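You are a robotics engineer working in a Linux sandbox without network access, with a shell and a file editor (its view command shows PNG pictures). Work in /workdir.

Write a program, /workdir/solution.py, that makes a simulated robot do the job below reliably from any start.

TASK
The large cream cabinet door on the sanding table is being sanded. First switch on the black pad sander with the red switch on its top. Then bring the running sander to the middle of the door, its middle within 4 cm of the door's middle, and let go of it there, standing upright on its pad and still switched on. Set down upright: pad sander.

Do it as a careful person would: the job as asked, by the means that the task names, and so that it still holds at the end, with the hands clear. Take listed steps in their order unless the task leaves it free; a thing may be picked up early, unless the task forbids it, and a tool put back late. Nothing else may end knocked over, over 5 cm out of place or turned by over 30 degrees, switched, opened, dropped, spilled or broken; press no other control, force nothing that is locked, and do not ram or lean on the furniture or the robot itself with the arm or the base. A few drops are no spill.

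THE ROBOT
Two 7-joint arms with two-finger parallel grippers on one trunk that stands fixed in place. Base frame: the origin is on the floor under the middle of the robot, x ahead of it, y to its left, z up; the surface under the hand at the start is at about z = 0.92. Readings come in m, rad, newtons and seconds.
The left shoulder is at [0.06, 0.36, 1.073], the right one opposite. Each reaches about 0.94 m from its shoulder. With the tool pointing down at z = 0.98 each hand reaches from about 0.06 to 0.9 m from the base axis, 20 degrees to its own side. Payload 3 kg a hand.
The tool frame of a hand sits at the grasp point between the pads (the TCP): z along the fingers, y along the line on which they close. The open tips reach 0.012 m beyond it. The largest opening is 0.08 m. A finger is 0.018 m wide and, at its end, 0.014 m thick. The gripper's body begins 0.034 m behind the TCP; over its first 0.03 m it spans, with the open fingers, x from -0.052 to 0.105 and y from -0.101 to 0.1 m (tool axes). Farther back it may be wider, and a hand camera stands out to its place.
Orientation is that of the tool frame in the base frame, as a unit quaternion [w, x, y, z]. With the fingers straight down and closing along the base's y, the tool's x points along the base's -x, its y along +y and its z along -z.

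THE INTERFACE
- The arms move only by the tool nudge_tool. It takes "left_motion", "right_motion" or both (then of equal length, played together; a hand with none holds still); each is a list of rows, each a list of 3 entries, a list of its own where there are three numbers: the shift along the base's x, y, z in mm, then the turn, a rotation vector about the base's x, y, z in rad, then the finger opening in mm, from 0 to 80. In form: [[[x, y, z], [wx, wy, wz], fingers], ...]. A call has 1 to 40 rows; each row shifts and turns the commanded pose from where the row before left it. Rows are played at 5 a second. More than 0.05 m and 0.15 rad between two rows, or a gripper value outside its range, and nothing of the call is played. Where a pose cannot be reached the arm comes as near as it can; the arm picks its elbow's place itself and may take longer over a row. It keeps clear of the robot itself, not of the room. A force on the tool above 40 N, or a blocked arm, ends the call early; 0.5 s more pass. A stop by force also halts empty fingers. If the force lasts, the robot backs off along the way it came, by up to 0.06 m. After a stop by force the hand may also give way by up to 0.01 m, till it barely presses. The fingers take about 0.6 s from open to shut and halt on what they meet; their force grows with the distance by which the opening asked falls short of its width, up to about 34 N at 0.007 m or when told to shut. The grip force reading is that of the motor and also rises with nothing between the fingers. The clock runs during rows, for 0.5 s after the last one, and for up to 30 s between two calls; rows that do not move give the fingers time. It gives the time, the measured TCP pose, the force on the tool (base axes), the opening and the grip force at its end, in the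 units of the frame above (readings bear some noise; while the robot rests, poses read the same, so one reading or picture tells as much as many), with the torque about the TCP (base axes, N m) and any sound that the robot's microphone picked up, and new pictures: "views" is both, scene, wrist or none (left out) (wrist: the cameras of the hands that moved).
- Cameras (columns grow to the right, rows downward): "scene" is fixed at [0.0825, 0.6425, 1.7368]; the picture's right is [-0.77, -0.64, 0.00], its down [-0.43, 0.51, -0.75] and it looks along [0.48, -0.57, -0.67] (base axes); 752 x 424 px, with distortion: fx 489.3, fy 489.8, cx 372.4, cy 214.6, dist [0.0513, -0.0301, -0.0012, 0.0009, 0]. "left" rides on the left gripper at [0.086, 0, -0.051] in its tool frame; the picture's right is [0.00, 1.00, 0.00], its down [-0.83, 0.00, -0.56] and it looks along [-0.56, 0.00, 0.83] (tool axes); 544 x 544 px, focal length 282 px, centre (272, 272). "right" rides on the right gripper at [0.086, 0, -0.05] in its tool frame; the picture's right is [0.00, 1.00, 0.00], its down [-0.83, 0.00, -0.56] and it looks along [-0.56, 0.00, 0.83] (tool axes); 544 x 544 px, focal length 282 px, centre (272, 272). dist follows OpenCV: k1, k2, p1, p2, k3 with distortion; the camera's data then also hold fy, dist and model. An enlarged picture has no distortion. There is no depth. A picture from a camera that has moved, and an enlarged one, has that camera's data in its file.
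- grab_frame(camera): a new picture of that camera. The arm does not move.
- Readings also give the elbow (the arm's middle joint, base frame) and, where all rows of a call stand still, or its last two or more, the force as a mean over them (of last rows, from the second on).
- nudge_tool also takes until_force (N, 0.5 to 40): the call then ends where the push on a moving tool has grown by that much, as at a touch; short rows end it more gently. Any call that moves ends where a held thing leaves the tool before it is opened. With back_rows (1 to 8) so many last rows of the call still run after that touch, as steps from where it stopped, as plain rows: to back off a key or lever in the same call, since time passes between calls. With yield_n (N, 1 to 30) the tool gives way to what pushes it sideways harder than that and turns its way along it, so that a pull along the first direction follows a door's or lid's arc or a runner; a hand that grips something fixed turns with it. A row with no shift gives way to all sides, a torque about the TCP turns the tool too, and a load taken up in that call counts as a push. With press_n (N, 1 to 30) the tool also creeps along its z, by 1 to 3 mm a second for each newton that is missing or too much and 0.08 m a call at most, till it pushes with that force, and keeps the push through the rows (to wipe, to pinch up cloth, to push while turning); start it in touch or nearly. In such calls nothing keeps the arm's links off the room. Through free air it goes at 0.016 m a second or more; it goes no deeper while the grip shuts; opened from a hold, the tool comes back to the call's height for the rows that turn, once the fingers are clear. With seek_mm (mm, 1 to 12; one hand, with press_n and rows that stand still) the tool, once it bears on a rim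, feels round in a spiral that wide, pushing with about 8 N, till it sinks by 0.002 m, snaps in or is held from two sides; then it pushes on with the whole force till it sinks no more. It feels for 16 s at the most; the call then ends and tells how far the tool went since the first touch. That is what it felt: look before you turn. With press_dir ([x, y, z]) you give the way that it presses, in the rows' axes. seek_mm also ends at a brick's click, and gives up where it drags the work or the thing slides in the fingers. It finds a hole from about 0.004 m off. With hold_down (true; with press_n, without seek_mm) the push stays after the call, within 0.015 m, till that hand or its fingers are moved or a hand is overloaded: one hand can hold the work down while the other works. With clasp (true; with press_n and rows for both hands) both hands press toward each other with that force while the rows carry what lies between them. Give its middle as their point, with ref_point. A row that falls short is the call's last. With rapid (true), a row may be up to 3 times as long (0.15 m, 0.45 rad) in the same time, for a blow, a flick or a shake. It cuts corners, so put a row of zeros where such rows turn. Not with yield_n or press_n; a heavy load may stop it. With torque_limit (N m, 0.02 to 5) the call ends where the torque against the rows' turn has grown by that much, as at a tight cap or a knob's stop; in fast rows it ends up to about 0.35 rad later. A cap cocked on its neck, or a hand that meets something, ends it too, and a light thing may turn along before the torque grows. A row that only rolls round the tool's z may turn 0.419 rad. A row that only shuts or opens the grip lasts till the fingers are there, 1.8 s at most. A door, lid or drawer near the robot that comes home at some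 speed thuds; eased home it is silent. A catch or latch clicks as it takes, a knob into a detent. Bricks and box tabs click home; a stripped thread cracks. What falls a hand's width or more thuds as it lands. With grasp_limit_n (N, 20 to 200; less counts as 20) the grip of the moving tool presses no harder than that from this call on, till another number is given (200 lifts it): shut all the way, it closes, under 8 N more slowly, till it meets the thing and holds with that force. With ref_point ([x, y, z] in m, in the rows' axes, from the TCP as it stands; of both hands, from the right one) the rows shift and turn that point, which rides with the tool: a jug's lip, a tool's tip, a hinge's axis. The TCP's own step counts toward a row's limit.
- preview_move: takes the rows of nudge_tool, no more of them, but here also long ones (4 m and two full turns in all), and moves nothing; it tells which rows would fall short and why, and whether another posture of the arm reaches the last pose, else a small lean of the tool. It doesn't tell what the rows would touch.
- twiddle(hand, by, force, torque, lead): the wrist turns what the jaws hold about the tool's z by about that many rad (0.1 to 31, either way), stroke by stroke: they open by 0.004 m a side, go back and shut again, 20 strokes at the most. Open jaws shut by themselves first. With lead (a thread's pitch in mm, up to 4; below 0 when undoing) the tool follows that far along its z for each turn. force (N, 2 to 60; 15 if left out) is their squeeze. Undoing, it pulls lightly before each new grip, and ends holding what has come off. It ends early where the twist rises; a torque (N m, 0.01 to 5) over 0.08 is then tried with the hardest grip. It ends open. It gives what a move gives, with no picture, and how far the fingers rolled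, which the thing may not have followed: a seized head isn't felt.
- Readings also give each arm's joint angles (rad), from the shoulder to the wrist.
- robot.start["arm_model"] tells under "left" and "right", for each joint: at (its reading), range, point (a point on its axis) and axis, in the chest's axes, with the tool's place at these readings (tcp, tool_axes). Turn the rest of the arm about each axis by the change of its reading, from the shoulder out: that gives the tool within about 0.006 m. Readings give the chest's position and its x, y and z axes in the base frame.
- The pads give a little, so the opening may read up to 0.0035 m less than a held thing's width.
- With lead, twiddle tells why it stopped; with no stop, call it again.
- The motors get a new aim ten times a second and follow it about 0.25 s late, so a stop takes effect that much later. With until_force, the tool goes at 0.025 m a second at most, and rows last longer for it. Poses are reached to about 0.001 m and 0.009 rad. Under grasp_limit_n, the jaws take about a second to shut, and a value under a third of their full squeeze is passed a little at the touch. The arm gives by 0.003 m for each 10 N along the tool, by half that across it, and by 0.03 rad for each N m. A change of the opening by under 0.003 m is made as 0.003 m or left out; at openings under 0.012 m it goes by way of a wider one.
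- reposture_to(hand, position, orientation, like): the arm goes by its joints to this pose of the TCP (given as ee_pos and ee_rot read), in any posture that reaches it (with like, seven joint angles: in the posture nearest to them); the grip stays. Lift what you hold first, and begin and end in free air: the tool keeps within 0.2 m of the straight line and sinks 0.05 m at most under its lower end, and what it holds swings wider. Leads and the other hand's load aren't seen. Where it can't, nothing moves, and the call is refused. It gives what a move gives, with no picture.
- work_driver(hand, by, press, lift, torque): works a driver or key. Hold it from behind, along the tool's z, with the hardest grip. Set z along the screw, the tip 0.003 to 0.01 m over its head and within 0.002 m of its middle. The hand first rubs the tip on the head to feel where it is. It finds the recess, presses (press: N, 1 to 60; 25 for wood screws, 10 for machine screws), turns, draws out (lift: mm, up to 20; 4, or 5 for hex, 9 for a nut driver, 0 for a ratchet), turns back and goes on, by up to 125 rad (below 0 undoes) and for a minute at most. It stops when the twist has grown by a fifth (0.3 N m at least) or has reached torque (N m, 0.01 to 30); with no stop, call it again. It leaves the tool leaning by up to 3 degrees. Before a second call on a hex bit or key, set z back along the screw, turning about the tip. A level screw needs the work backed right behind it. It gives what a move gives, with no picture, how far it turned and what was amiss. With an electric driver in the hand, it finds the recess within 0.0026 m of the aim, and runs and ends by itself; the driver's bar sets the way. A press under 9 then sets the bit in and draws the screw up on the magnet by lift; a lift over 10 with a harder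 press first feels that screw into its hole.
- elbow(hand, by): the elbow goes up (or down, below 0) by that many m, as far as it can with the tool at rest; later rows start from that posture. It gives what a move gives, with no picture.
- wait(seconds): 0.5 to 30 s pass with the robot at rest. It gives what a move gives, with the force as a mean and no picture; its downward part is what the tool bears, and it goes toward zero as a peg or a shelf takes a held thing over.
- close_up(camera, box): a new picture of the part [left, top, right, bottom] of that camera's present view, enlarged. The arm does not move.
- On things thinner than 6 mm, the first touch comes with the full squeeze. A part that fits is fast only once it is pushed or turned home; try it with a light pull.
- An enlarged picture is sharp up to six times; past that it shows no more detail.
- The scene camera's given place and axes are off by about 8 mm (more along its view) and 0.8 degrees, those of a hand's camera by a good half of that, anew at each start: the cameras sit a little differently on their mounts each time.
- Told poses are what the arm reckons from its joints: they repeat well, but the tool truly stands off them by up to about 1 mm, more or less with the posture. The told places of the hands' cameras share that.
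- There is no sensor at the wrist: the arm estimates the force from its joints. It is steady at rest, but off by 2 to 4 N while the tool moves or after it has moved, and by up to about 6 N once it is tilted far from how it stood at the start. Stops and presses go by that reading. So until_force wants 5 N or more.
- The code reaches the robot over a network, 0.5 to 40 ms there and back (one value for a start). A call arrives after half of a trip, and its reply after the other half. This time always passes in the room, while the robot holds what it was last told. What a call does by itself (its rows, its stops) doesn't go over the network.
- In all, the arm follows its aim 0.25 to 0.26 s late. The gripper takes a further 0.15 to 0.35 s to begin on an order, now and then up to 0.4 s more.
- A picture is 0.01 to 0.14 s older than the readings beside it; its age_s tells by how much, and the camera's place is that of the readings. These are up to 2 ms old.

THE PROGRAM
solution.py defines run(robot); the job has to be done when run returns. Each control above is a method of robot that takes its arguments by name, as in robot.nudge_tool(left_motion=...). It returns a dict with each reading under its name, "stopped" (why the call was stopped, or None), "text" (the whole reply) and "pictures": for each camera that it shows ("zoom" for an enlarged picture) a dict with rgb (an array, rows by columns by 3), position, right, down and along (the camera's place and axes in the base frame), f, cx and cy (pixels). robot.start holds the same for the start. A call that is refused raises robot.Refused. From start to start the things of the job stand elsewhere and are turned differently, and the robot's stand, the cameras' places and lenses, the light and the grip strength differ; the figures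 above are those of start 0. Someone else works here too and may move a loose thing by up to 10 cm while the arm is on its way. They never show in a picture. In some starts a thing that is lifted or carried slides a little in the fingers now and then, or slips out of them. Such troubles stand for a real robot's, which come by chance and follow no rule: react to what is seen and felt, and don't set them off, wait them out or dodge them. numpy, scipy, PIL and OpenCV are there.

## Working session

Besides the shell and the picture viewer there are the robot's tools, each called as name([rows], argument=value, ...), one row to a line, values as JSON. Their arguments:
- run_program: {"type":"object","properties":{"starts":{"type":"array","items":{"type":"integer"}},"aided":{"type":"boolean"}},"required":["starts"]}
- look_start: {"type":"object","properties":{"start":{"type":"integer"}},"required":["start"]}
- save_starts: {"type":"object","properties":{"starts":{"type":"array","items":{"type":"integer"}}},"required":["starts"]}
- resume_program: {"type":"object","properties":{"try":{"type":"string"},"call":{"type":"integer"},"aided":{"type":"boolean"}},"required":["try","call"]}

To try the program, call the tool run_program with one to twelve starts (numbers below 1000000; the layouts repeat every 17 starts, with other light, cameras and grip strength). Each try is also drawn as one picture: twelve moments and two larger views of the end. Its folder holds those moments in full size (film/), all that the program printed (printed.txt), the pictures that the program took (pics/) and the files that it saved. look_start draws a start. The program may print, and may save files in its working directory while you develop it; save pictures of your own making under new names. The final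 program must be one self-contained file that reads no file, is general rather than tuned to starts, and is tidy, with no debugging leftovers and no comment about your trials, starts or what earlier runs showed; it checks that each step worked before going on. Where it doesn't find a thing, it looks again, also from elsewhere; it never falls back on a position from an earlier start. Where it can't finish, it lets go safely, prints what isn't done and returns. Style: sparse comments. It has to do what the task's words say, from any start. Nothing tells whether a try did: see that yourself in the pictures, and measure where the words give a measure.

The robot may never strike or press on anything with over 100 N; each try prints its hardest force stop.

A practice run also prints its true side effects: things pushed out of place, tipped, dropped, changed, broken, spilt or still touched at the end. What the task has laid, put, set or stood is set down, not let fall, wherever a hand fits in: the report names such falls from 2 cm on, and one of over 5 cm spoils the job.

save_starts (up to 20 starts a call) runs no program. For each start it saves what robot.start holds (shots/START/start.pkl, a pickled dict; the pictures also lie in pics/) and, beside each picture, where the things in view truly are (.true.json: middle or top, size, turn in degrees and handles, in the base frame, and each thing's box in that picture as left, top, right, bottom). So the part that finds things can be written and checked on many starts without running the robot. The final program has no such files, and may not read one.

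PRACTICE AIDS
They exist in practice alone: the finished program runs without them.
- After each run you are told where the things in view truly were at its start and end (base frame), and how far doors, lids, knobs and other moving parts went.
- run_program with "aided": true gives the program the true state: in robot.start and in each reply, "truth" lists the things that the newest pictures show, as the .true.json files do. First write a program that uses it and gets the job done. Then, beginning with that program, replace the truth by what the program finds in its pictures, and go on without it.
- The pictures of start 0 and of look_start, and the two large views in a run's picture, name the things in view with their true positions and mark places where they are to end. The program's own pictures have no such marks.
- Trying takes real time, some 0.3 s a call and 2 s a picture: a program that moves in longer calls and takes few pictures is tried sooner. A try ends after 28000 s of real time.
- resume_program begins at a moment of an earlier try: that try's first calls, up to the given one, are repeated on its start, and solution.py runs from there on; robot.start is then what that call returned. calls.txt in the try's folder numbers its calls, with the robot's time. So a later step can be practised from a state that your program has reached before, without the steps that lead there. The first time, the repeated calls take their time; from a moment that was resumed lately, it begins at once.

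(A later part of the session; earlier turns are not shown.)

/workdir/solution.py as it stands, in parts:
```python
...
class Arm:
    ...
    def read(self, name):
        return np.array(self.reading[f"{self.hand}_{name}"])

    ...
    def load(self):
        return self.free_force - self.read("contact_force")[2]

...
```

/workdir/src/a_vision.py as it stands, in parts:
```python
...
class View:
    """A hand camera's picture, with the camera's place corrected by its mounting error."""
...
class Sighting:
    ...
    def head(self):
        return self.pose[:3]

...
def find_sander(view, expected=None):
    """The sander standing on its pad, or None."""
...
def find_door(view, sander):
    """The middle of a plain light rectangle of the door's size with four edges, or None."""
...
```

```bash
cd /workdir && cat solution.py
```

```text
"""Switch the pad sander on, then stand it, running, in the middle of the cabinet door."""
from contextlib import suppress
from dataclasses import dataclass

import cv2
import numpy as np
from scipy.ndimage import map_coordinates
from scipy.optimize import least_squares
from scipy.spatial.transform import Rotation

UP = np.array([0.0, 0.0, 1.0])
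TABLE_Z = 0.92
DOOR_SIZE = np.array([0.735, 0.362])
DOOR_TOP_Z = TABLE_Z + 0.021
PANEL_Z = TABLE_Z + 0.016

# Sander frame: origin on top of the head, x the way the switch slides on, z up.
SANDER_HEIGHT = 0.123
SANDER_MIDDLE = np.array([-0.017, 0.0, -0.062])
SWITCH_OFF = np.array([-0.0065, 0.0, 0.0035])
SWITCH_TRAVEL = 0.010
SWITCH_WIDTH = 0.017
SWITCH_HEIGHT = 0.007
BEHIND_SWITCH = -0.027      # middle of the gap between switch and battery
GRIP_POINT = np.array([-0.014, 0.0, -0.021])    # toward the battery, where it hangs level
HEAD_WIDTH = 0.0725
BORNE = 4.0                 # load in N from which the hand, and not the door, bears the sander
RUN_OUT = 0.03              # the last stretch, glided on the pad

FINGER_TIP = 0.012
FINGER_WIDTH = 0.018
OPEN = 80.0
MAX_STRETCH = 0.705         # shoulder to wrist, a little short of the straight arm
PAUSE = [(np.zeros(3), np.zeros(3))]


class Setback(Exception):
    """A step did not go as planned; the job goes on from a fresh look."""


class Stuck(Exception):
    """The job cannot be carried on."""


def rot(vector):
    return Rotation.from_rotvec(vector).as_matrix()


def wrap(angle):
    return (angle + np.pi) % (2 * np.pi) - np.pi


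# ---------------------------------------------------------------- cameras

class View:
    """A hand camera's picture, with the camera's place corrected by its mounting error."""

    def __init__(self, picture, mount):
        self.rgb = picture["rgb"]
        self.green = cv2.GaussianBlur(self.rgb[..., 1].astype(np.float32), (0, 0), 0.8)
        self.f = picture["f"]
        self.centre = np.array([picture["cx"], picture["cy"]]) - 0.5
        self.axes = np.column_stack([picture[k] for k in ("right", "down", "along")])
        self.position = np.array(picture["position"]) + self.axes @ mount

    def project(self, points):
        local = (points - self.position) @ self.axes
        return self.f * local[..., :2] / np.maximum(local[..., 2:], 1e-3) + self.centre

    def ray(self, pixel):
        return self.axes @ np.append((pixel - self.centre) / self.f, 1.0)

    def clear(self, pixels):
        """Which pixels lie inside the picture and away from the open fingers."""
        u, v = np.moveaxis((pixels - self.centre) / self.f, -1, 0)
        inside = np.all((pixels > 4) & (pixels < np.array(self.rgb.shape[1::-1]) - 5), axis=-1)
        return inside & ((v < 0.3) | ((abs(u) < 0.33) & (v < 0.7)))


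def sample(image, pixels):
    return map_coordinates(image, [pixels[..., 1], pixels[..., 0]], order=1, mode="nearest")


# ---------------------------------------------------------------- the sander

def solid(x, squareness, *levels):
    """A convex part, from levels of (height over the pad's sole, half length, half width) in mm."""
    t = np.linspace(0, 2 * np.pi, 32, endpoint=False)
    u, v = (np.sign(w) * abs(w) ** (2 / squareness) for w in (np.cos(t), np.sin(t)))
    points = np.vstack([np.column_stack([x + a * u, b * v, z + 0 * t]) for z, a, b in levels])
    return points / 1000 - SANDER_HEIGHT * UP


SANDER_PARTS = [
    solid(0, 25, (1, 56, 40), (11, 56, 40)),                                       # pad
    solid(0, 12, (11, 54, 38), (19, 54, 38)),                                      # plate
    solid(0, 2.4, (19, 37, 37), (40, 37, 37), (59, 30.5, 30.5)),                   # skirt
    solid(0, 2.5, (59, 30.5, 30.5), (87, 30.5, 30.5)),                             # waist
    solid(0, 2.6, (87, 30.5, 30.5), (99, 35.6, 36.3), (104, 36, 36.7),
          (114, 33.6, 34.2), (118.5, 29.5, 30), (123, 13.5, 13.5)),                # head
    solid(-65, 16, (97, 24, 30), (100, 25, 31), (127, 25, 31), (131, 21, 27)),     # battery
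    solid(-57, 12, (86.5, 32, 26.7), (97, 32, 26.7)),                              # battery shoe
    solid(-56, 12, (32, 26, 4), (39, 27, 11), (48, 27, 11), (55, 27, 4)),          # dust port
]


def place(pose, points):
    """Sander frame to base frame; a pose is x, y, z, yaw and a tilt about the base's x and y."""
    return points @ (rot([pose[4], pose[5], 0]) @ rot(pose[3] * UP)).T + pose[:3]


@dataclass
class Sighting:
    view: View
    pose: np.ndarray
    match: float            # share of the model's outline that lies on an edge
    slide: float = None     # how far the switch stands from off, where that could be seen

    def at(self, point):
        return place(self.pose, np.array(point, float))

    @property
    def head(self):
        return self.pose[:3]

    @property
    def yaw(self):
        return self.pose[3]

    @property
    def tilt(self):
        return np.hypot(*self.pose[4:])

    @property
    def switched_on(self):
        return self.slide is not None and self.slide > 0.75 * SWITCH_TRAVEL


def silhouette(view, pose):
    """The model's mask in the picture, and the hull of each part as points and pixels."""
    mask = np.zeros(view.rgb.shape[:2], np.uint8)
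    hulls = []
    for part in SANDER_PARTS:
        pixels = np.clip(view.project(place(pose, part)), -4000, 4000)
        order = cv2.convexHull(pixels.astype(np.float32), returnPoints=False)[:, 0]
        cv2.fillConvexPoly(mask, np.round(16 * pixels[order]).astype(np.int32), 1, shift=4)
        order = np.append(order, order[0])
        hulls.append((part[order], pixels[order]))
    return mask, hulls


def outline(view, pose):
    """Model points on the outline, and their outward directions in the picture."""
    mask, hulls = silhouette(view, pose)
    points, normals = [], []
    for corners, pixels in hulls:
        sides = np.diff(pixels, axis=0)
        lengths = np.linalg.norm(sides, axis=1)
        run = np.append(0, np.cumsum(lengths))
        along = np.arange(0, run[-1], 2.5)
        i = np.searchsorted(run, along, side="right") - 1
        share = ((along - run[i]) / lengths[i])[:, None]
        points.append(corners[i] + share * (corners[i + 1] - corners[i]))
        normals.append(sides[i, ::-1] * [1, -1] / lengths[i, None])
    points, normals = np.vstack(points), np.vstack(normals)
    outside = view.project(place(pose, points)) + 2.5 * normals
    keep = view.clear(outside) & (sample(mask.astype(np.float32), outside) < 0.2)
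    return points[keep], normals[keep]


def fit_outline(view, start, sway=0.002):
    """Pulls the model's outline onto the dark-to-bright edges near it; sway is its ease of tilt."""
    pose = np.array(start, float)
    pixels_per_m = view.f / np.linalg.norm(pose[:3] - view.position)
    slack = np.array([0.02, 0.02, 0.01, 0.3, sway, sway])
    for reach in (0.012, 0.010, 0.007, 0.005, 0.003, 0.002):
        points, normals = outline(view, pose)
        steps = np.arange(-2 - reach * pixels_per_m, 2 + reach * pixels_per_m, 0.25)
        across = normals[:, None]
        probes = view.project(place(pose, points))[:, None] + steps[:, None] * across
        deep, inner, outer = (sample(view.green, probes + k * across) for k in (-3, -1, 1))
        rise = (outer - inner) * (deep < 0.7 * outer)
        found = rise.max(axis=1) > 15
        if found.sum() < 30:
            return Sighting(view, pose, 0.0)
        edges = probes[np.arange(len(probes)), rise.argmax(axis=1)]

        def gaps(p):
            return np.sum((view.project(place(p, points)) - edges) * normals, axis=1)[found]

        pose = least_squares(lambda p: np.append(gaps(p), (p - start) / slack), pose, x_scale=slack,
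                             loss="soft_l1", max_nfev=12).x
    return Sighting(view, pose, np.sum(abs(gaps(pose)) < 1 + 0.0006 * pixels_per_m) / len(found))


def red_spots(view):
    """Middles and areas of the bright red patches."""
    rgb = cv2.GaussianBlur(view.rgb, (0, 0), 0.7).astype(np.float32)
    redness = rgb[..., 0] - rgb[..., 1:].max(axis=2)
    mask = (redness > 0.38 * rgb[..., 0]) & (redness > 25)
    _, _, stats, middles = cv2.connectedComponentsWithStats(mask.astype(np.uint8))
    return zip(middles[1:], stats[1:, cv2.CC_STAT_AREA])


def switch_places(view, height):
    """Where red patches of the switch's size on a dark ground would lie at that height."""
    turn = np.linspace(0, 2 * np.pi, 24, endpoint=False)
    circle = np.column_stack([np.cos(turn), np.sin(turn)])
    places = []
    for pixel, area in red_spots(view):
        ray = view.ray(pixel)
        if area < 12 or ray[2] > -0.4 * np.linalg.norm(ray):
            continue
        depth = (height - view.position[2]) / ray[2]
        size = view.f * SWITCH_WIDTH / depth
        ground = np.median(sample(view.green, pixel + 0.95 * size * circle))
        darkness = ground / sample(view.rgb[..., 0].astype(np.float32), pixel[None])[0]
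        if 0.55 < np.sqrt(area) / size < 1.6 and darkness < 0.7:
            places.append((darkness, view.position + depth * ray))
    return [spot for _, spot in sorted(places, key=lambda item: item[0])]


def read_switch(seen):
    off = seen.at(SWITCH_OFF)
    for spot in switch_places(seen.view, off[2]):
        along, aside, _ = rot(-seen.yaw * UP) @ (spot - off)
        if abs(aside) < 0.005 and abs(along - SWITCH_TRAVEL / 2) < 0.010:
            return along
    return None


def find_sander(view, expected=None):
    """The sander standing on its pad, or None."""
    def guesses():
        if expected is not None:
            yield np.append(expected[:4], [0, 0])
        dark = np.where(view.green < 0.5 * np.percentile(view.green, 75), 1, -2)
        for spot in switch_places(view, PANEL_Z + SANDER_HEIGHT + SWITCH_OFF[2])[:3]:
            poses = [np.array([*(spot - SWITCH_OFF[2] * UP), yaw, 0, 0])
                     for yaw in np.linspace(-np.pi, np.pi, 36, endpoint=False)]
            yield from sorted(poses, key=lambda p: -dark[silhouette(view, p)[0] > 0].sum())[:4]

    best = None
    for guess in guesses():
        seen = fit_outline(view, guess)
        if seen.match < 0.8:
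            tilted = fit_outline(view, seen.pose, sway=0.03)
            seen = tilted if tilted.match > seen.match + 0.12 else seen
        if best is None or seen.match > best.match:
            best = seen
        if best.match > 0.8:
            break
    if best is None or best.match < 0.6:
        return None
    best.slide = read_switch(best)
    return best


def mounting_error(sightings):
    """The camera shift under which all sightings agree, and the worst disagreement left."""
    matrix = np.vstack([np.hstack([-s.view.axes, np.eye(3)]) for s in sightings])
    heads = np.concatenate([s.head for s in sightings])
    damping = 0.1 * np.eye(3, 6)
    x = np.linalg.lstsq(np.vstack([matrix, damping]), np.append(heads, np.zeros(3)), rcond=None)[0]
    return x[:3], np.linalg.norm((matrix @ x - heads).reshape(-1, 3), axis=1).max()


# ---------------------------------------------------------------- the door

def plain_and_bright(green):
    """Marks the cells of a top view that are light and have none of the table's holes near."""
    shade = np.log(cv2.GaussianBlur(green, (0, 0), 0.5) + 10)
    filled = [cv2.morphologyEx(shade, cv2.MORPH_CLOSE, np.ones(k)) for k in ((1, 5), (5, 1))]
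    holes = cv2.dilate(np.minimum(*filled) - shade, np.ones((7, 7)))
    return (holes < 0.04) & (green > 0.6 * np.percentile(green[green > 0], 90))


def find_door(view, sander):
    """The middle of a plain light rectangle of the door's size with four edges, or None."""
    cell, cells, band = 0.004, 360, 6
    size = np.round(DOOR_SIZE / cell).astype(int)
    ticks = (np.arange(cells) - (cells - 1) / 2) * cell
    grid = np.stack(np.meshgrid(ticks, ticks, [0.0], indexing="ij"), axis=-1)[:, :, 0]
    origin = np.array([0.65, view.position[1], DOOR_TOP_Z])
    pixels = view.project(origin + grid).astype(np.float32)
    top = cv2.remap(view.rgb.astype(np.float32), pixels, None, cv2.INTER_LINEAR)
    shown = view.clear(pixels)
    if sander is not None:
        hidden = cv2.remap(silhouette(view, sander.pose)[0], pixels, None, cv2.INTER_NEAREST)
        shown &= cv2.dilate(hidden, np.ones((7, 7))) == 0
    if not shown.any():
        return None
    red, green, blue = np.moveaxis(np.log(top + 10), -1, 0)
    layers = np.dstack([red, 2 * (red + green - 2 * blue), plain_and_bright(top[..., 1]), shown])
    layers = (layers * shown[..., None]).astype(np.float32)

    def box_mean(flat, rows, columns):
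        sums = cv2.blur(flat, (columns, rows), borderType=cv2.BORDER_CONSTANT)
        return sums[..., :3] / (sums[..., 3:] + 1e-6), sums[..., 3]

    best, middle = 0.0, None
    for angle in np.radians(np.arange(0, 180, 1.5)):
        turned = grid @ rot(angle * UP).T
        flat = cv2.remap(layers, (turned[..., 1::-1] / cell + (cells - 1) / 2).astype(np.float32),
                         None, cv2.INTER_LINEAR)
        inside, share = box_mean(flat, *(size - band))
        plain = inside[..., 2] * (share > 0.75)
        if plain.max() < 0.7:
            continue
        sides = []
        for axis, box in enumerate([(band, size[1]), (size[0], band)]):
            mean, share = box_mean(flat, *box)
            step = np.roll(mean, band // 2, axis) - np.roll(mean, -band // 2, axis)
            share = np.minimum(np.roll(share, band // 2, axis), np.roll(share, -band // 2, axis))
            step = np.tanh(3 * np.hypot(step[..., 0], step[..., 1])) * (share > 0.4)
            sides += [np.roll(step, way * (size[axis] // 2), axis) for way in (-1, 1)]
        edged = np.prod(sides, axis=0)
        score = edged * plain ** 20 * (edged > 0.1) * (plain > 0.7)
        i = np.unravel_index(score.argmax(), score.shape)
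        if score[i] > best:
            best, middle = score[i], origin + turned[i]
    return middle


# ---------------------------------------------------------------- the arms

def tool_axes(attitude):
    """An attitude is a lean about the base's x and y, and the yaw of the tool that points down."""
    return rot([*attitude[:2], 0]) @ rot(attitude[2] * UP) @ np.diag([-1.0, 1.0, -1.0])


def drawn_back(position, attitude, distance):
    return position - distance * tool_axes(attitude)[:, 2]


class Arm:
    def __init__(self, robot, hand):
        self.robot, self.hand, self.reading = robot, hand, robot.start
        self.side = 1 if hand == "left" else -1
        first_joint = robot.start["arm_model"][hand]["point"][0]
        self.shoulder = np.add(robot.start["chest position"], first_joint)
        self.middle_yaw = -1.1 * self.side      # about the middle of the last joint's range
        self.opening = OPEN
        self.mount = np.zeros(3)
        self.calibrated = False
        self.free_force = None                  # vertical force reading before a load; None if empty
        self.ahead = None                       # where the front of the held sander points
< truncated lines 349-380 >
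...retch(self, position, attitude):
        z = tool_axes(attitude)[:, 2]
        span = position - 0.207 * z - self.shoulder
        return np.hypot(np.linalg.norm(np.cross(span, z)) - 0.088, span @ z)

    def reaches(self, position, attitude):
        twist = abs(wrap(attitude[2] - self.middle_yaw))
        return twist < 2.2 and self.stretch(position, attitude) < MAX_STRETCH

    def lean_back(self, point):
        """The axis about which the wrist leans from above this point toward its shoulder."""
        axis = np.cross(point - self.shoulder, UP)
        return axis / np.linalg.norm(axis)

    def play(self, rows, **options):
        rows = [[(1000 * np.array(shift)).tolist(), np.array(turn).tolist(), self.opening]
                for shift, turn in rows]
        self.reading = self.robot.nudge_tool(**{f"{self.hand}_motion": rows}, **options)
        return not self.reading["stopped"]

    def rest(self, rows=3, opening=None):
        self.opening = self.opening if opening is None else float(opening)
        self.play(rows * PAUSE)

    def glide(self, position, attitude=None, speed=0.16):
        """One eased straight move; False if it was stopped."""
        start, first = self.position, self.unwound(self.attitude)
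        last = first if attitude is None else self.unwound(attitude)
        count = max(np.linalg.norm(position - start) * 5 / speed, np.linalg.norm(last - first) / 0.085)
        t = np.linspace(0, 1, int(np.clip(np.ceil(count), 2, 72)) + 1)
        shares = t * t * (3 - 2 * t)
        turns = [tool_axes(first + s * (last - first)) for s in shares]
        rows = [((position - start) * share, Rotation.from_matrix(b @ a.T).as_rotvec())
                for share, a, b in zip(np.diff(shares), turns, turns[1:])]
        rows += PAUSE
        return all(self.play(rows[i:i + 40]) for i in range(0, len(rows), 40))

    def go(self, position, attitude=None, speed=0.16, within=0.01):
        for _ in range(3):
            if not self.glide(position, attitude, speed):
                raise Setback(self.reading["stopped"].split(";")[0])
            if np.linalg.norm(self.position - position) < within:
                return
        if np.linalg.norm(self.position - position) > within + 0.002:
            raise Setback(f"the {self.hand} arm fell short")

    def feel(self, position, force, step=0.002):
        """Creeps toward a place; True if something was met on the way."""
        way = position - self.position
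        count = int(np.clip(np.ceil(np.linalg.norm(way) / step), 1, 40))
        return not self.play([(way / count, np.zeros(3))] * count, until_force=force)

    def view(self):
        picture = self.robot.grab_frame(camera=self.hand)["pictures"][self.hand]
        return View(picture, self.mount)

    def grasp(self, ahead):
        """Asks for a little less than the head's width: the full squeeze, yet the switch is spared."""
        self.rest(7, 1000 * HEAD_WIDTH - 10)
        self.free_force, self.ahead = self.read("contact_force")[2], ahead

    def set_down(self):
        """Lowers the sander, glides it forward so that a tilted pad comes flat, and lets go."""
        self.rest()
        if self.load > BORNE:
            floor = TABLE_Z + SANDER_HEIGHT + GRIP_POINT[2] - 0.005
            self.feel(np.append(self.position[:2], floor), 6, step=0.0015)
            self.rest()
        if self.holding or self.load > BORNE:
            glide = [(RUN_OUT / 12 * self.ahead, np.zeros(3))] * 12
            self.play(3 * PAUSE + glide + 4 * PAUSE, press_n=float(np.clip(self.load + 2, 1, 14)),
                      press_dir=[0, 0, -1])
        self.rest(6, OPEN)
        self.free_force = None

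    def withdraw(self):
        """Lets go of any load and takes the hand up, clear of the sander."""
        if self.free_force is not None:
            self.set_down()
        clear = DOOR_TOP_Z + SANDER_HEIGHT + 0.045
        attitude = self.attitude
        rise = (clear - self.position[2]) / -self.axes[2, 2]
        if rise > 0.002:
            self.glide(drawn_back(self.position, attitude, rise), speed=0.05)
        self.opening = OPEN

    def park(self):
        spot = np.array([0.40, 0.42 * self.side, 1.35])
        if np.linalg.norm(self.position - spot) > 0.03:
            self.withdraw()
            self.go(spot, np.zeros(3), within=0.03)


# ---------------------------------------------------------------- the job

class Job:
    ROUNDS = 20
    GOAL_RADIUS = 0.02

    def __init__(self, robot):
        self.left, self.right = self.arms = Arm(robot, "left"), Arm(robot, "right")
        views = [View(robot.start["pictures"][arm.hand], arm.mount) for arm in self.arms]
        sightings = [find_sander(view) for view in views]
        readable = [seen for seen in sightings if seen and seen.slide is not None]
        self.sander = max(readable, key=lambda seen: seen.match, default=None)
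        self.door = find_door(views[1], sightings[1])
        self.running = False

    def do(self):
        for attempt in range(self.ROUNDS + 1):
            try:
                if attempt or self.sander is None or self.sander.switched_on:
                    self.survey()
                    if self.finished():
                        return
                if attempt == self.ROUNDS:
                    break
                if self.running:
                    self.carry()
                else:
                    self.switch_on()
            except Setback as setback:
                print(f"Looking again: {setback}.")
                self.withdraw()
        raise Stuck("too many attempts came to nothing")

    def withdraw(self):
        for arm in self.arms:
            arm.withdraw()

    def use(self, arm):
        (self.right if arm is self.left else self.left).park()
        arm.withdraw()

    def way_to_goal(self):
        return (self.door - self.sander.at(SANDER_MIDDLE)) * [1, 1, 0]

    def finished(self):
        near = np.linalg.norm(self.way_to_goal()) < self.GOAL_RADIUS
        return self.running and near and self.sander.tilt < 0.1

    # ---- looking

    def viewpoints(self):
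        if self.door is not None:
            yield self.right, self.door[:2] - [0.22, 0]
        for x in (0.42, 0.34, 0.50):
            for y in (-0.12, -0.32, 0.1, 0.32):
                yield self.right if y < 0 else self.left, (x, y)

    def survey(self):
        """Finds the door, the sander and the state of its switch anew, from above."""
        sander = door = None
        for arm, (x, y) in self.viewpoints():
            spot, level = np.array([max(x, 0.34), y, 1.40]), np.zeros(3)
            while not arm.reaches(spot, level):
                spot += 0.02 * (arm.shoulder - spot) * [1, 0.3, 0.2]
            self.use(arm)
            arm.go(spot, level)
            view = arm.view()
            seen = find_sander(view)
            middle = find_door(view, seen)
            if seen and seen.slide is not None:
                sander = seen
            if middle is not None:
                door = middle
            if sander and door is not None:
                self.sander, self.door, self.running = sander, door, sander.switched_on
                return
        raise Stuck("the door is not to be seen" if sander else "no standing sander is to be seen")

    def look(self, arm, leeway):
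        """A new sighting, which has to show the sander about where it last was."""
        seen = find_sander(arm.view(), self.sander.pose)
        if seen is None:
            raise Setback("the sander is not where it was")
        shift = np.linalg.norm(seen.head - self.sander.head)
        turn = abs(wrap(seen.yaw - self.sander.yaw))
        self.sander = seen
        if shift > leeway or turn > 0.12:
            raise Setback("the sander has moved")
        return shift

    def calibrate(self, arm, yaw):
        """Finds the hand camera's mounting error from views around the sander that end at this yaw."""
        yaw = arm.unwound([0, 0, yaw])[2]
        head, back = self.sander.head, arm.lean_back(self.sander.head)
        swing = -np.sign(yaw) if abs(yaw) > 0.8 else -arm.side
        sightings = []
        for turn, sideways in ((1.5, 0.3), (1.5, -0.3), (0.7, 0.0), (0.0, 0.0)):
            for lean in np.arange(0.0, 0.9, 0.05):
                leaning = lean * back + sideways * np.cross(UP, back)
                attitude = np.array([*leaning[:2], yaw + swing * turn])
                spot = drawn_back(head, attitude, 0.1)
                if arm.reaches(spot, attitude):
                    break
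            arm.go(spot, attitude)
            self.look(arm, 0.035)
            sightings.append(self.sander)
        error, misfit = mounting_error(sightings)
        if misfit > 0.003:
            raise Setback("the views of the sander disagree")
        arm.mount = arm.mount + error
        arm.calibrated = True
        self.sander.pose[:3] += self.sander.view.axes @ error

    def approach(self, arm, point, attitude, distance):
        """Stands the hand off a point of the sander, and checks in a picture that it is still there."""
        relative_yaw = attitude[2] - self.sander.yaw
        self.use(arm)
        if arm.calibrated:
            arm.go(drawn_back(self.sander.at(point), attitude, distance + 0.03), attitude, within=0.04)
            self.look(arm, 0.03)
        else:
            self.calibrate(arm, attitude[2])
        for _ in range(3):
            attitude = np.array([*attitude[:2], self.sander.yaw + relative_yaw])
            arm.go(drawn_back(self.sander.at(point), attitude, distance), attitude, speed=0.1)
            if self.look(arm, 0.02) < 0.004:
                return attitude
        raise Setback("the sander does not stay put")

    # ---- the switch

    def plan_push(self):
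        spot = self.sander.at(SWITCH_OFF)
        for lean in (0.0, 0.1, 0.2, 0.3, 0.4):
            for arm in sorted(self.arms, key=lambda arm: np.linalg.norm(arm.shoulder - spot)):
                yaw = min(self.sander.yaw, self.sander.yaw + np.pi,
                          key=lambda yaw: abs(wrap(yaw - arm.middle_yaw)))
                attitude = np.array([*(lean * arm.lean_back(spot))[:2], yaw])
                if arm.reaches(drawn_back(spot, attitude, 0.05), attitude):
                    return arm, attitude
        raise Stuck("the switch is out of reach")

    def switch_on(self):
        """Slides the switch forward from behind with the shut fingers."""
        slide = np.clip(self.sander.slide, 0, SWITCH_TRAVEL)
        above = np.array([SWITCH_OFF[0] + slide, 0, SWITCH_HEIGHT + FINGER_TIP])
        arm, attitude = self.plan_push()
        arm.calibrated = False
        attitude = self.approach(arm, above, attitude, 0.04)
        seen = self.sander
        top = seen.at(above)

        # A light touch on the switch's top tells its height.
        arm.rest(4, 0)
        arm.go(top + 0.009 * UP, attitude, speed=0.05, within=0.0015)
        if not arm.feel(top - 0.006 * UP, 6, step=0.001):
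            raise Setback("the fingers did not meet the switch")
        offset = (arm.position[2] - top[2]) * UP

        def level_with_switch(x):
            return seen.at([x, 0, above[2] - 0.0045]) + offset

        behind = level_with_switch(BEHIND_SWITCH + slide / 2)
        arm.go(arm.position + 0.005 * UP, speed=0.03)
        arm.go(behind + 0.010 * UP, attitude, speed=0.03, within=0.001)
        arm.feel(behind, 6, step=0.0015)
        if arm.position[2] > behind[2] + 0.002:
            raise Setback("the fingers did not get in behind the switch")
        home = SWITCH_OFF[0] + SWITCH_TRAVEL - (SWITCH_WIDTH + FINGER_WIDTH) / 2
        arm.feel(level_with_switch(home + 0.0045), 12)
        arm.go(level_with_switch(home) + 0.008 * UP, speed=0.03)

    # ---- the carry

    def grips(self):
        """Ways to take the head across its width, the straightest first."""
        ahead, across, _ = rot(self.sander.yaw * UP).T
        spot = self.sander.head
        for roll in (0.0, 0.1, 0.2, 0.3):
            for pitch in (0.25, 0.38, 0.5, 0.12, 0.0):
                for turn in (np.pi, 0.0):
                    for arm in (self.right, self.left):
                        lean = pitch * across + roll * np.sign(ahead @ arm.lean_back(spot)) * ahead
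                        yield roll, arm, np.array([*lean[:2], self.sander.yaw + turn])

    def plan_carry(self):
        """A grip and the shift to make with it: all the way, or as far as one hand gets."""
        start, way = self.sander.at(GRIP_POINT), self.way_to_goal()
        plans = []
        for roll, arm, attitude in self.grips():
            share = 0.0
            for part in np.linspace(0, 1, 21):
                if not arm.reaches(drawn_back(start + part * way, attitude, 0.06), attitude):
                    break
                share = part
            if share == 1 or share * np.linalg.norm(way) > 0.04:
                plans.append((roll, -share, arm, attitude))
        if not plans:
            raise Stuck("the sander or the door's middle is out of reach")
        _, share, arm, attitude = min(plans, key=lambda plan: plan[:2])
        return arm, attitude, -share * way

    def carry(self):
        arm, attitude, shift = self.plan_carry()
        target = self.sander.at(SANDER_MIDDLE) + shift
        attitude = self.approach(arm, GRIP_POINT, attitude, 0.07)

        # A leaning hand reaches less deep, to keep its palm off the switch.
        grip = drawn_back(self.sander.at(GRIP_POINT), attitude, 0.017 * np.hypot(*attitude[:2]))
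        arm.go(drawn_back(grip, attitude, 0.04), attitude, speed=0.05, within=0.001)
        arm.feel(grip, 7, step=0.003)
        if np.linalg.norm(arm.position - grip) > 0.008:
            arm.calibrated = False
            raise Setback("the fingers did not get round the head")
        arm.grasp(ahead=rot(self.sander.yaw * UP)[:, 0])
        if not arm.holding:
            raise Setback("the fingers did not close on the head")

        sole = self.sander.head[2] - SANDER_HEIGHT
        lifted = arm.position + max(DOOR_TOP_Z - sole + 0.008, 0.012) * UP
        way = (target - self.sander.at(SANDER_MIDDLE)) * [1, 1, 0] - RUN_OUT * arm.ahead
        for share in np.linspace(0, 1, int(np.linalg.norm(way) / 0.08) + 2):
            arm.go(lifted + share * way, attitude, speed=0.06 if share else 0.02)
            arm.rest()
            if not arm.holding or arm.load < BORNE:
                raise Setback("the sander has slipped in the fingers")
        arm.withdraw()


def run(robot):
    job = Job(robot)
    try:
        job.do()
        gap = 1000 * np.linalg.norm(job.way_to_goal())
        print(f"Done: the sander stands, switched on, {gap:.0f} mm from the middle of the door.")
    except (Stuck, robot.Refused) as reason:
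        with suppress(robot.Refused):
            job.withdraw()
        undone = "" if job.running else "switching the sander on, and "
        print(f"Not done: {undone}standing it in the middle of the door ({reason}).")
```

```bash
cd /workdir && ls runs | tail -15 && cat build.sh && ls tmp
```

```text
019_start310
019_start318
019_start337
020_start1000
020_start1001
020_start1002
020_start1003
020_start1004
020_start1005
020_start1006
020_start1007
020_start1008
020_start1009
020_start1010
020_start1011
#!/bin/bash
cd /workdir
if [ "$1" = final ]; then cat src/a_vision.py src/b_job.py | grep -v '# DBG' > solution.py; else cat src/a_vision.py src/b_job.py > solution.py; fi
python3 -m py_compile solution.py && wc -l solution.py
arm.py
base.py
calreg.py
fitmodel.py
harness.py
inhand.py
inhand2.py
lib.py
m.png
m_left.png
m_right.png
m_scene.png
mkh.sh
ov.py
plain.py
reach.py
reachmap.py
rect.py
stress.py
t2.py
t3.py
testd.py
testd2.py
testv.py
v0.py
v1.py
v2.py
v3.py
z.png
```

View /workdir/runs/020_start1000/film.png

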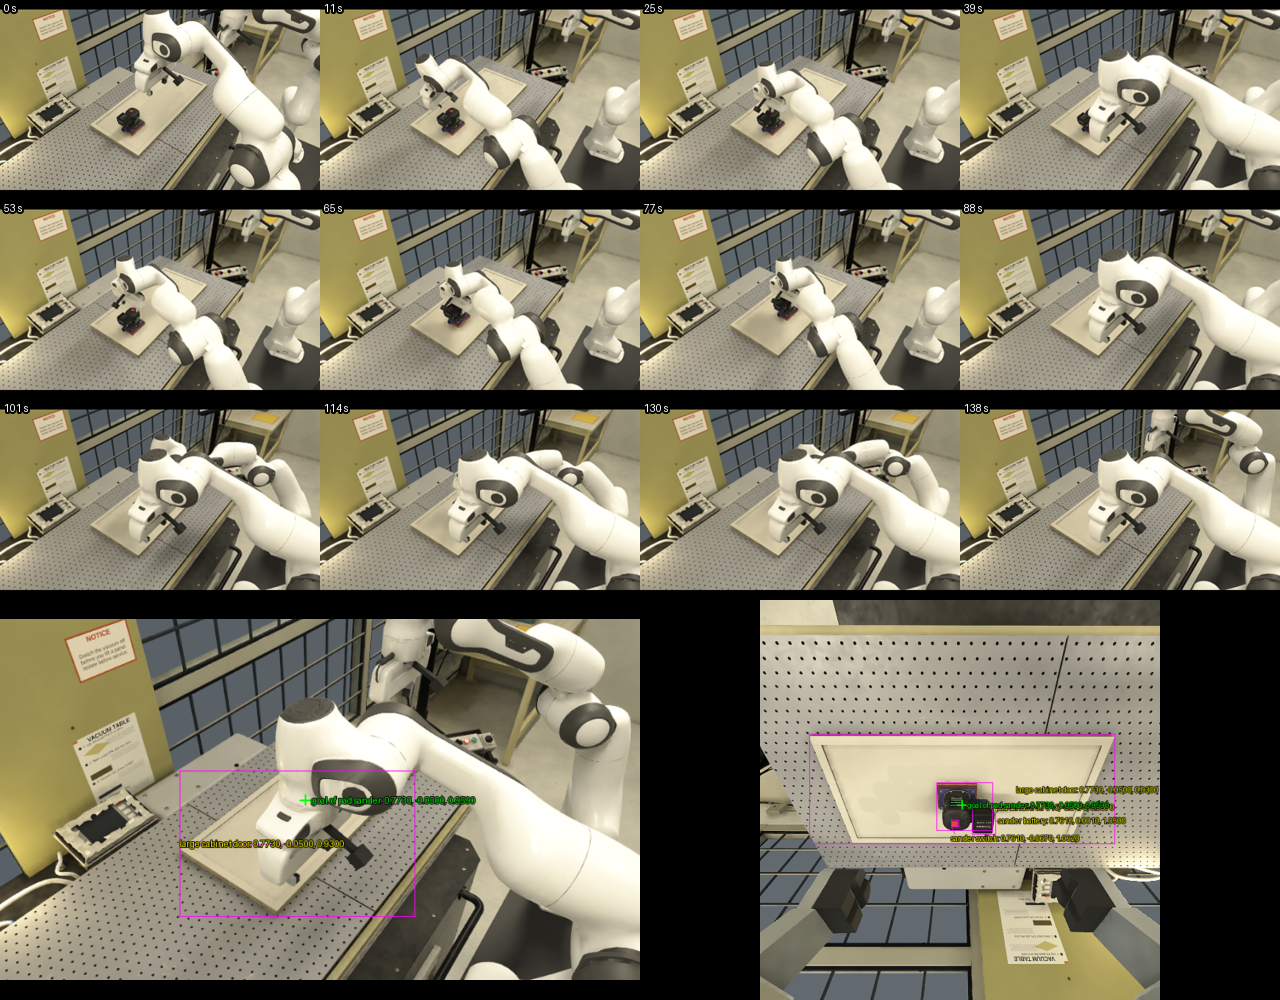

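```bash
cd /workdir && sed -n 345,385p solution.py; ls runs/020_start1000; cat tmp/stress.py | head -60
```

```text
        self.calibrated = False
        self.free_force = None                  # vertical force reading before a load; None if empty
        self.ahead = None                       # where the front of the held sander points

    def read(self, name):
        return np.array(self.reading[f"{self.hand}_{name}"])

    @property
    def position(self):
        return self.read("ee_pos")

    @property
    def axes(self):
        return Rotation.from_quat(np.roll(self.read("ee_rot"), -1)).as_matrix()

    @property
    def attitude(self):
        x, _, z = self.axes.T
        lean = np.cross(z, UP)
        lean = lean / np.sinc(np.arccos(np.clip(-z[2], -1, 1)) / np.pi)
        x = rot(-lean) @ x
        return np.array([*lean[:2], np.arctan2(-x[1], -x[0])])

    @property
    def load(self):
        return self.free_force - self.read("contact_force")[2]

    @property
    def holding(self):
        return -0.003 < self.read("gripper_width") - HEAD_WIDTH < 0.005

    def unwound(self, attitude):
        return np.array([*attitude[:2], self.middle_yaw + wrap(attitude[2] - self.middle_yaw)])

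    def stretch(self, position, attitude):
        z = tool_axes(attitude)[:, 2]
        span = position - 0.207 * z - self.shoulder
        return np.hypot(np.linalg.norm(np.cross(span, z)) - 0.088, span @ z)

    def reaches(self, position, attitude):
        twist = abs(wrap(attitude[2] - self.middle_yaw))
calls.txt
film
film.png
pics
printed.txt
solution.py
import sys, json, re, glob, numpy as np, cv2, importlib.util
from PIL import Image
from multiprocessing import Pool
cv2.setNumThreads(1)
sp=importlib.util.spec_from_file_location('m',sys.argv[1]); S=importlib.util.module_from_spec(sp); sys.modules['m']=S; sp.loader.exec_module(S)
level=float(sys.argv[2])
def load(p):
    d=json.load(open(p[:-4]+'.json')); d['rgb']=np.array(Image.open(p).convert('RGB')); return d
num=lambda s:np.array([float(x) for x in re.findall(r'-?\d+\.?\d*(?:e[-+]\d+)?',s)])
items=[]
for run in sorted(sum((glob.glob(f'/workdir/runs/{a}_*') for a in ('009','015','016')),[])):
    pics=[p for p in sorted(glob.glob(run+'/pics/*.png')) if not p.split('/')[-1].startswith('000')]
    L=int(run.split('start')[1])%17
    door=[np.array(e['centre']) for e in json.load(open(f'/workdir/shots/{L}/pics/000_right.true.json'))['things'] if e['name']=='large cabinet door'][0]
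    i=0
    for line in open(run+'/log.txt'):
        w=line.split()
        if w[0] in('look','survey','carried'):
            i+=1
            if w[0]=='survey' and w[3]!='None': items.append((pics[i-1],door,num(line)[1:4]/1000,float(w[-1])))
def one(k):
    p,door,head,slide=items[k]; rng=np.random.default_rng(k); d=load(p); im=d['rgb'].astype(np.float32)
    g=np.exp(level*rng.uniform(-0.35,0.25)); cast=np.exp(level*rng.uniform(-0.08,0.08,3)); b=level*rng.uniform(0.01,0.9); n=level*rng.uniform(0,4)
    if level: im=cv2.GaussianBlur(im,(0,0),b)*g*cast+rng.normal(0,n,im.shape)
    d['rgb']=np.clip(im,0,255).astype(np.uint8); v=S.View(d,np.zeros(3)); s=S.find_sander(v); m=S.find_door(v,s)
    r=[np.nan if m is None else 1000*np.linalg.norm((m-door)[:2]), np.nan if s is None else 1000*np.linalg.norm((s.head-head)[:2]), np.nan if s is None or s.slide is None else 1000*s.slide-slide]
    if not(r[0]<25 and r[1]<15 and abs(r[2])<1.5): print(p[14:],np.round(r,1),'gain %.2f blur %.2f noise %.1f'%(g,b,n),flush=True)
    return r
with Pool(2) as P: R=np.array(P.map(one,range(len(items))))
print(len(R),'missing',np.isnan(R).sum(0),'max',np.nanmax(abs(R),0).round(1),'mean',np.nanmean(abs(R),0).round(1))
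```

```bash
cd /workdir && python3 - <<'E'
p='src/a_vision.py'
s=open(p).read()
old="    if not shown.any():\n        return None\n"
new="    if not top[..., 1][shown].any():\n        return None\n"
assert s.count(old)==1
open(p,'w').write(s.replace(old,new))
E
./build.sh final && diff solution.py runs/020_start1000/solution.py
cat > tmp/degen.py <<'E'
import sys, json, numpy as np, importlib.util, warnings, time
from PIL import Image
sp=importlib.util.spec_from_file_location('m','/workdir/solution.py'); S=importlib.util.module_from_spec(sp); sys.modules['m']=S; sp.loader.exec_module(S)
p='/workdir/start0/pics/000_right.png'
d=json.load(open(p[:-4]+'.json')); real=np.array(Image.open('/workdir/shots/0/pics/000_right.png').convert('RGB'))
rng=np.random.default_rng(0)
cases={'real':real,'black':0*real,'white':0*real+255,'grey':0*real+128,'noise':rng.integers(0,256,real.shape).astype(np.uint8),
 'red':(0*real+np.array([220,20,20])).astype(np.uint8),'dim':(real*0.25).astype(np.uint8),'flip':real[::-1].copy(),'bright':np.clip(real*2.0,0,255).astype(np.uint8)}
for k,im in cases.items():
    d['rgb']=im; t=time.time()
    v=S.View(d,np.zeros(3)); s=S.find_sander(v); m=S.find_door(v,s)
    print(k, None if s is None else (s.head.round(3),round(s.match,2),s.slide), None if m is None else m.round(3), round(time.time()-t,1))
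E
python3 tmp/degen.py
```

```text
711 solution.py
291c291
<     if not top[..., 1][shown].any():
---
>     if not shown.any():
real (array([0.547, 0.178, 1.057]), np.float64(0.93), np.float64(0.00014425373125968342)) [ 0.572 -0.051  0.941] 2.1
black None None 0.0
white None None 1.8
grey None None 1.9
noise None None 1.0
red None None 2.2
dim None [ 0.572 -0.051  0.941] 1.8
flip None None 2.3
bright (array([0.548, 0.181, 1.053]), np.float64(0.85), np.float64(0.00042889745462394116)) None 2.0
```

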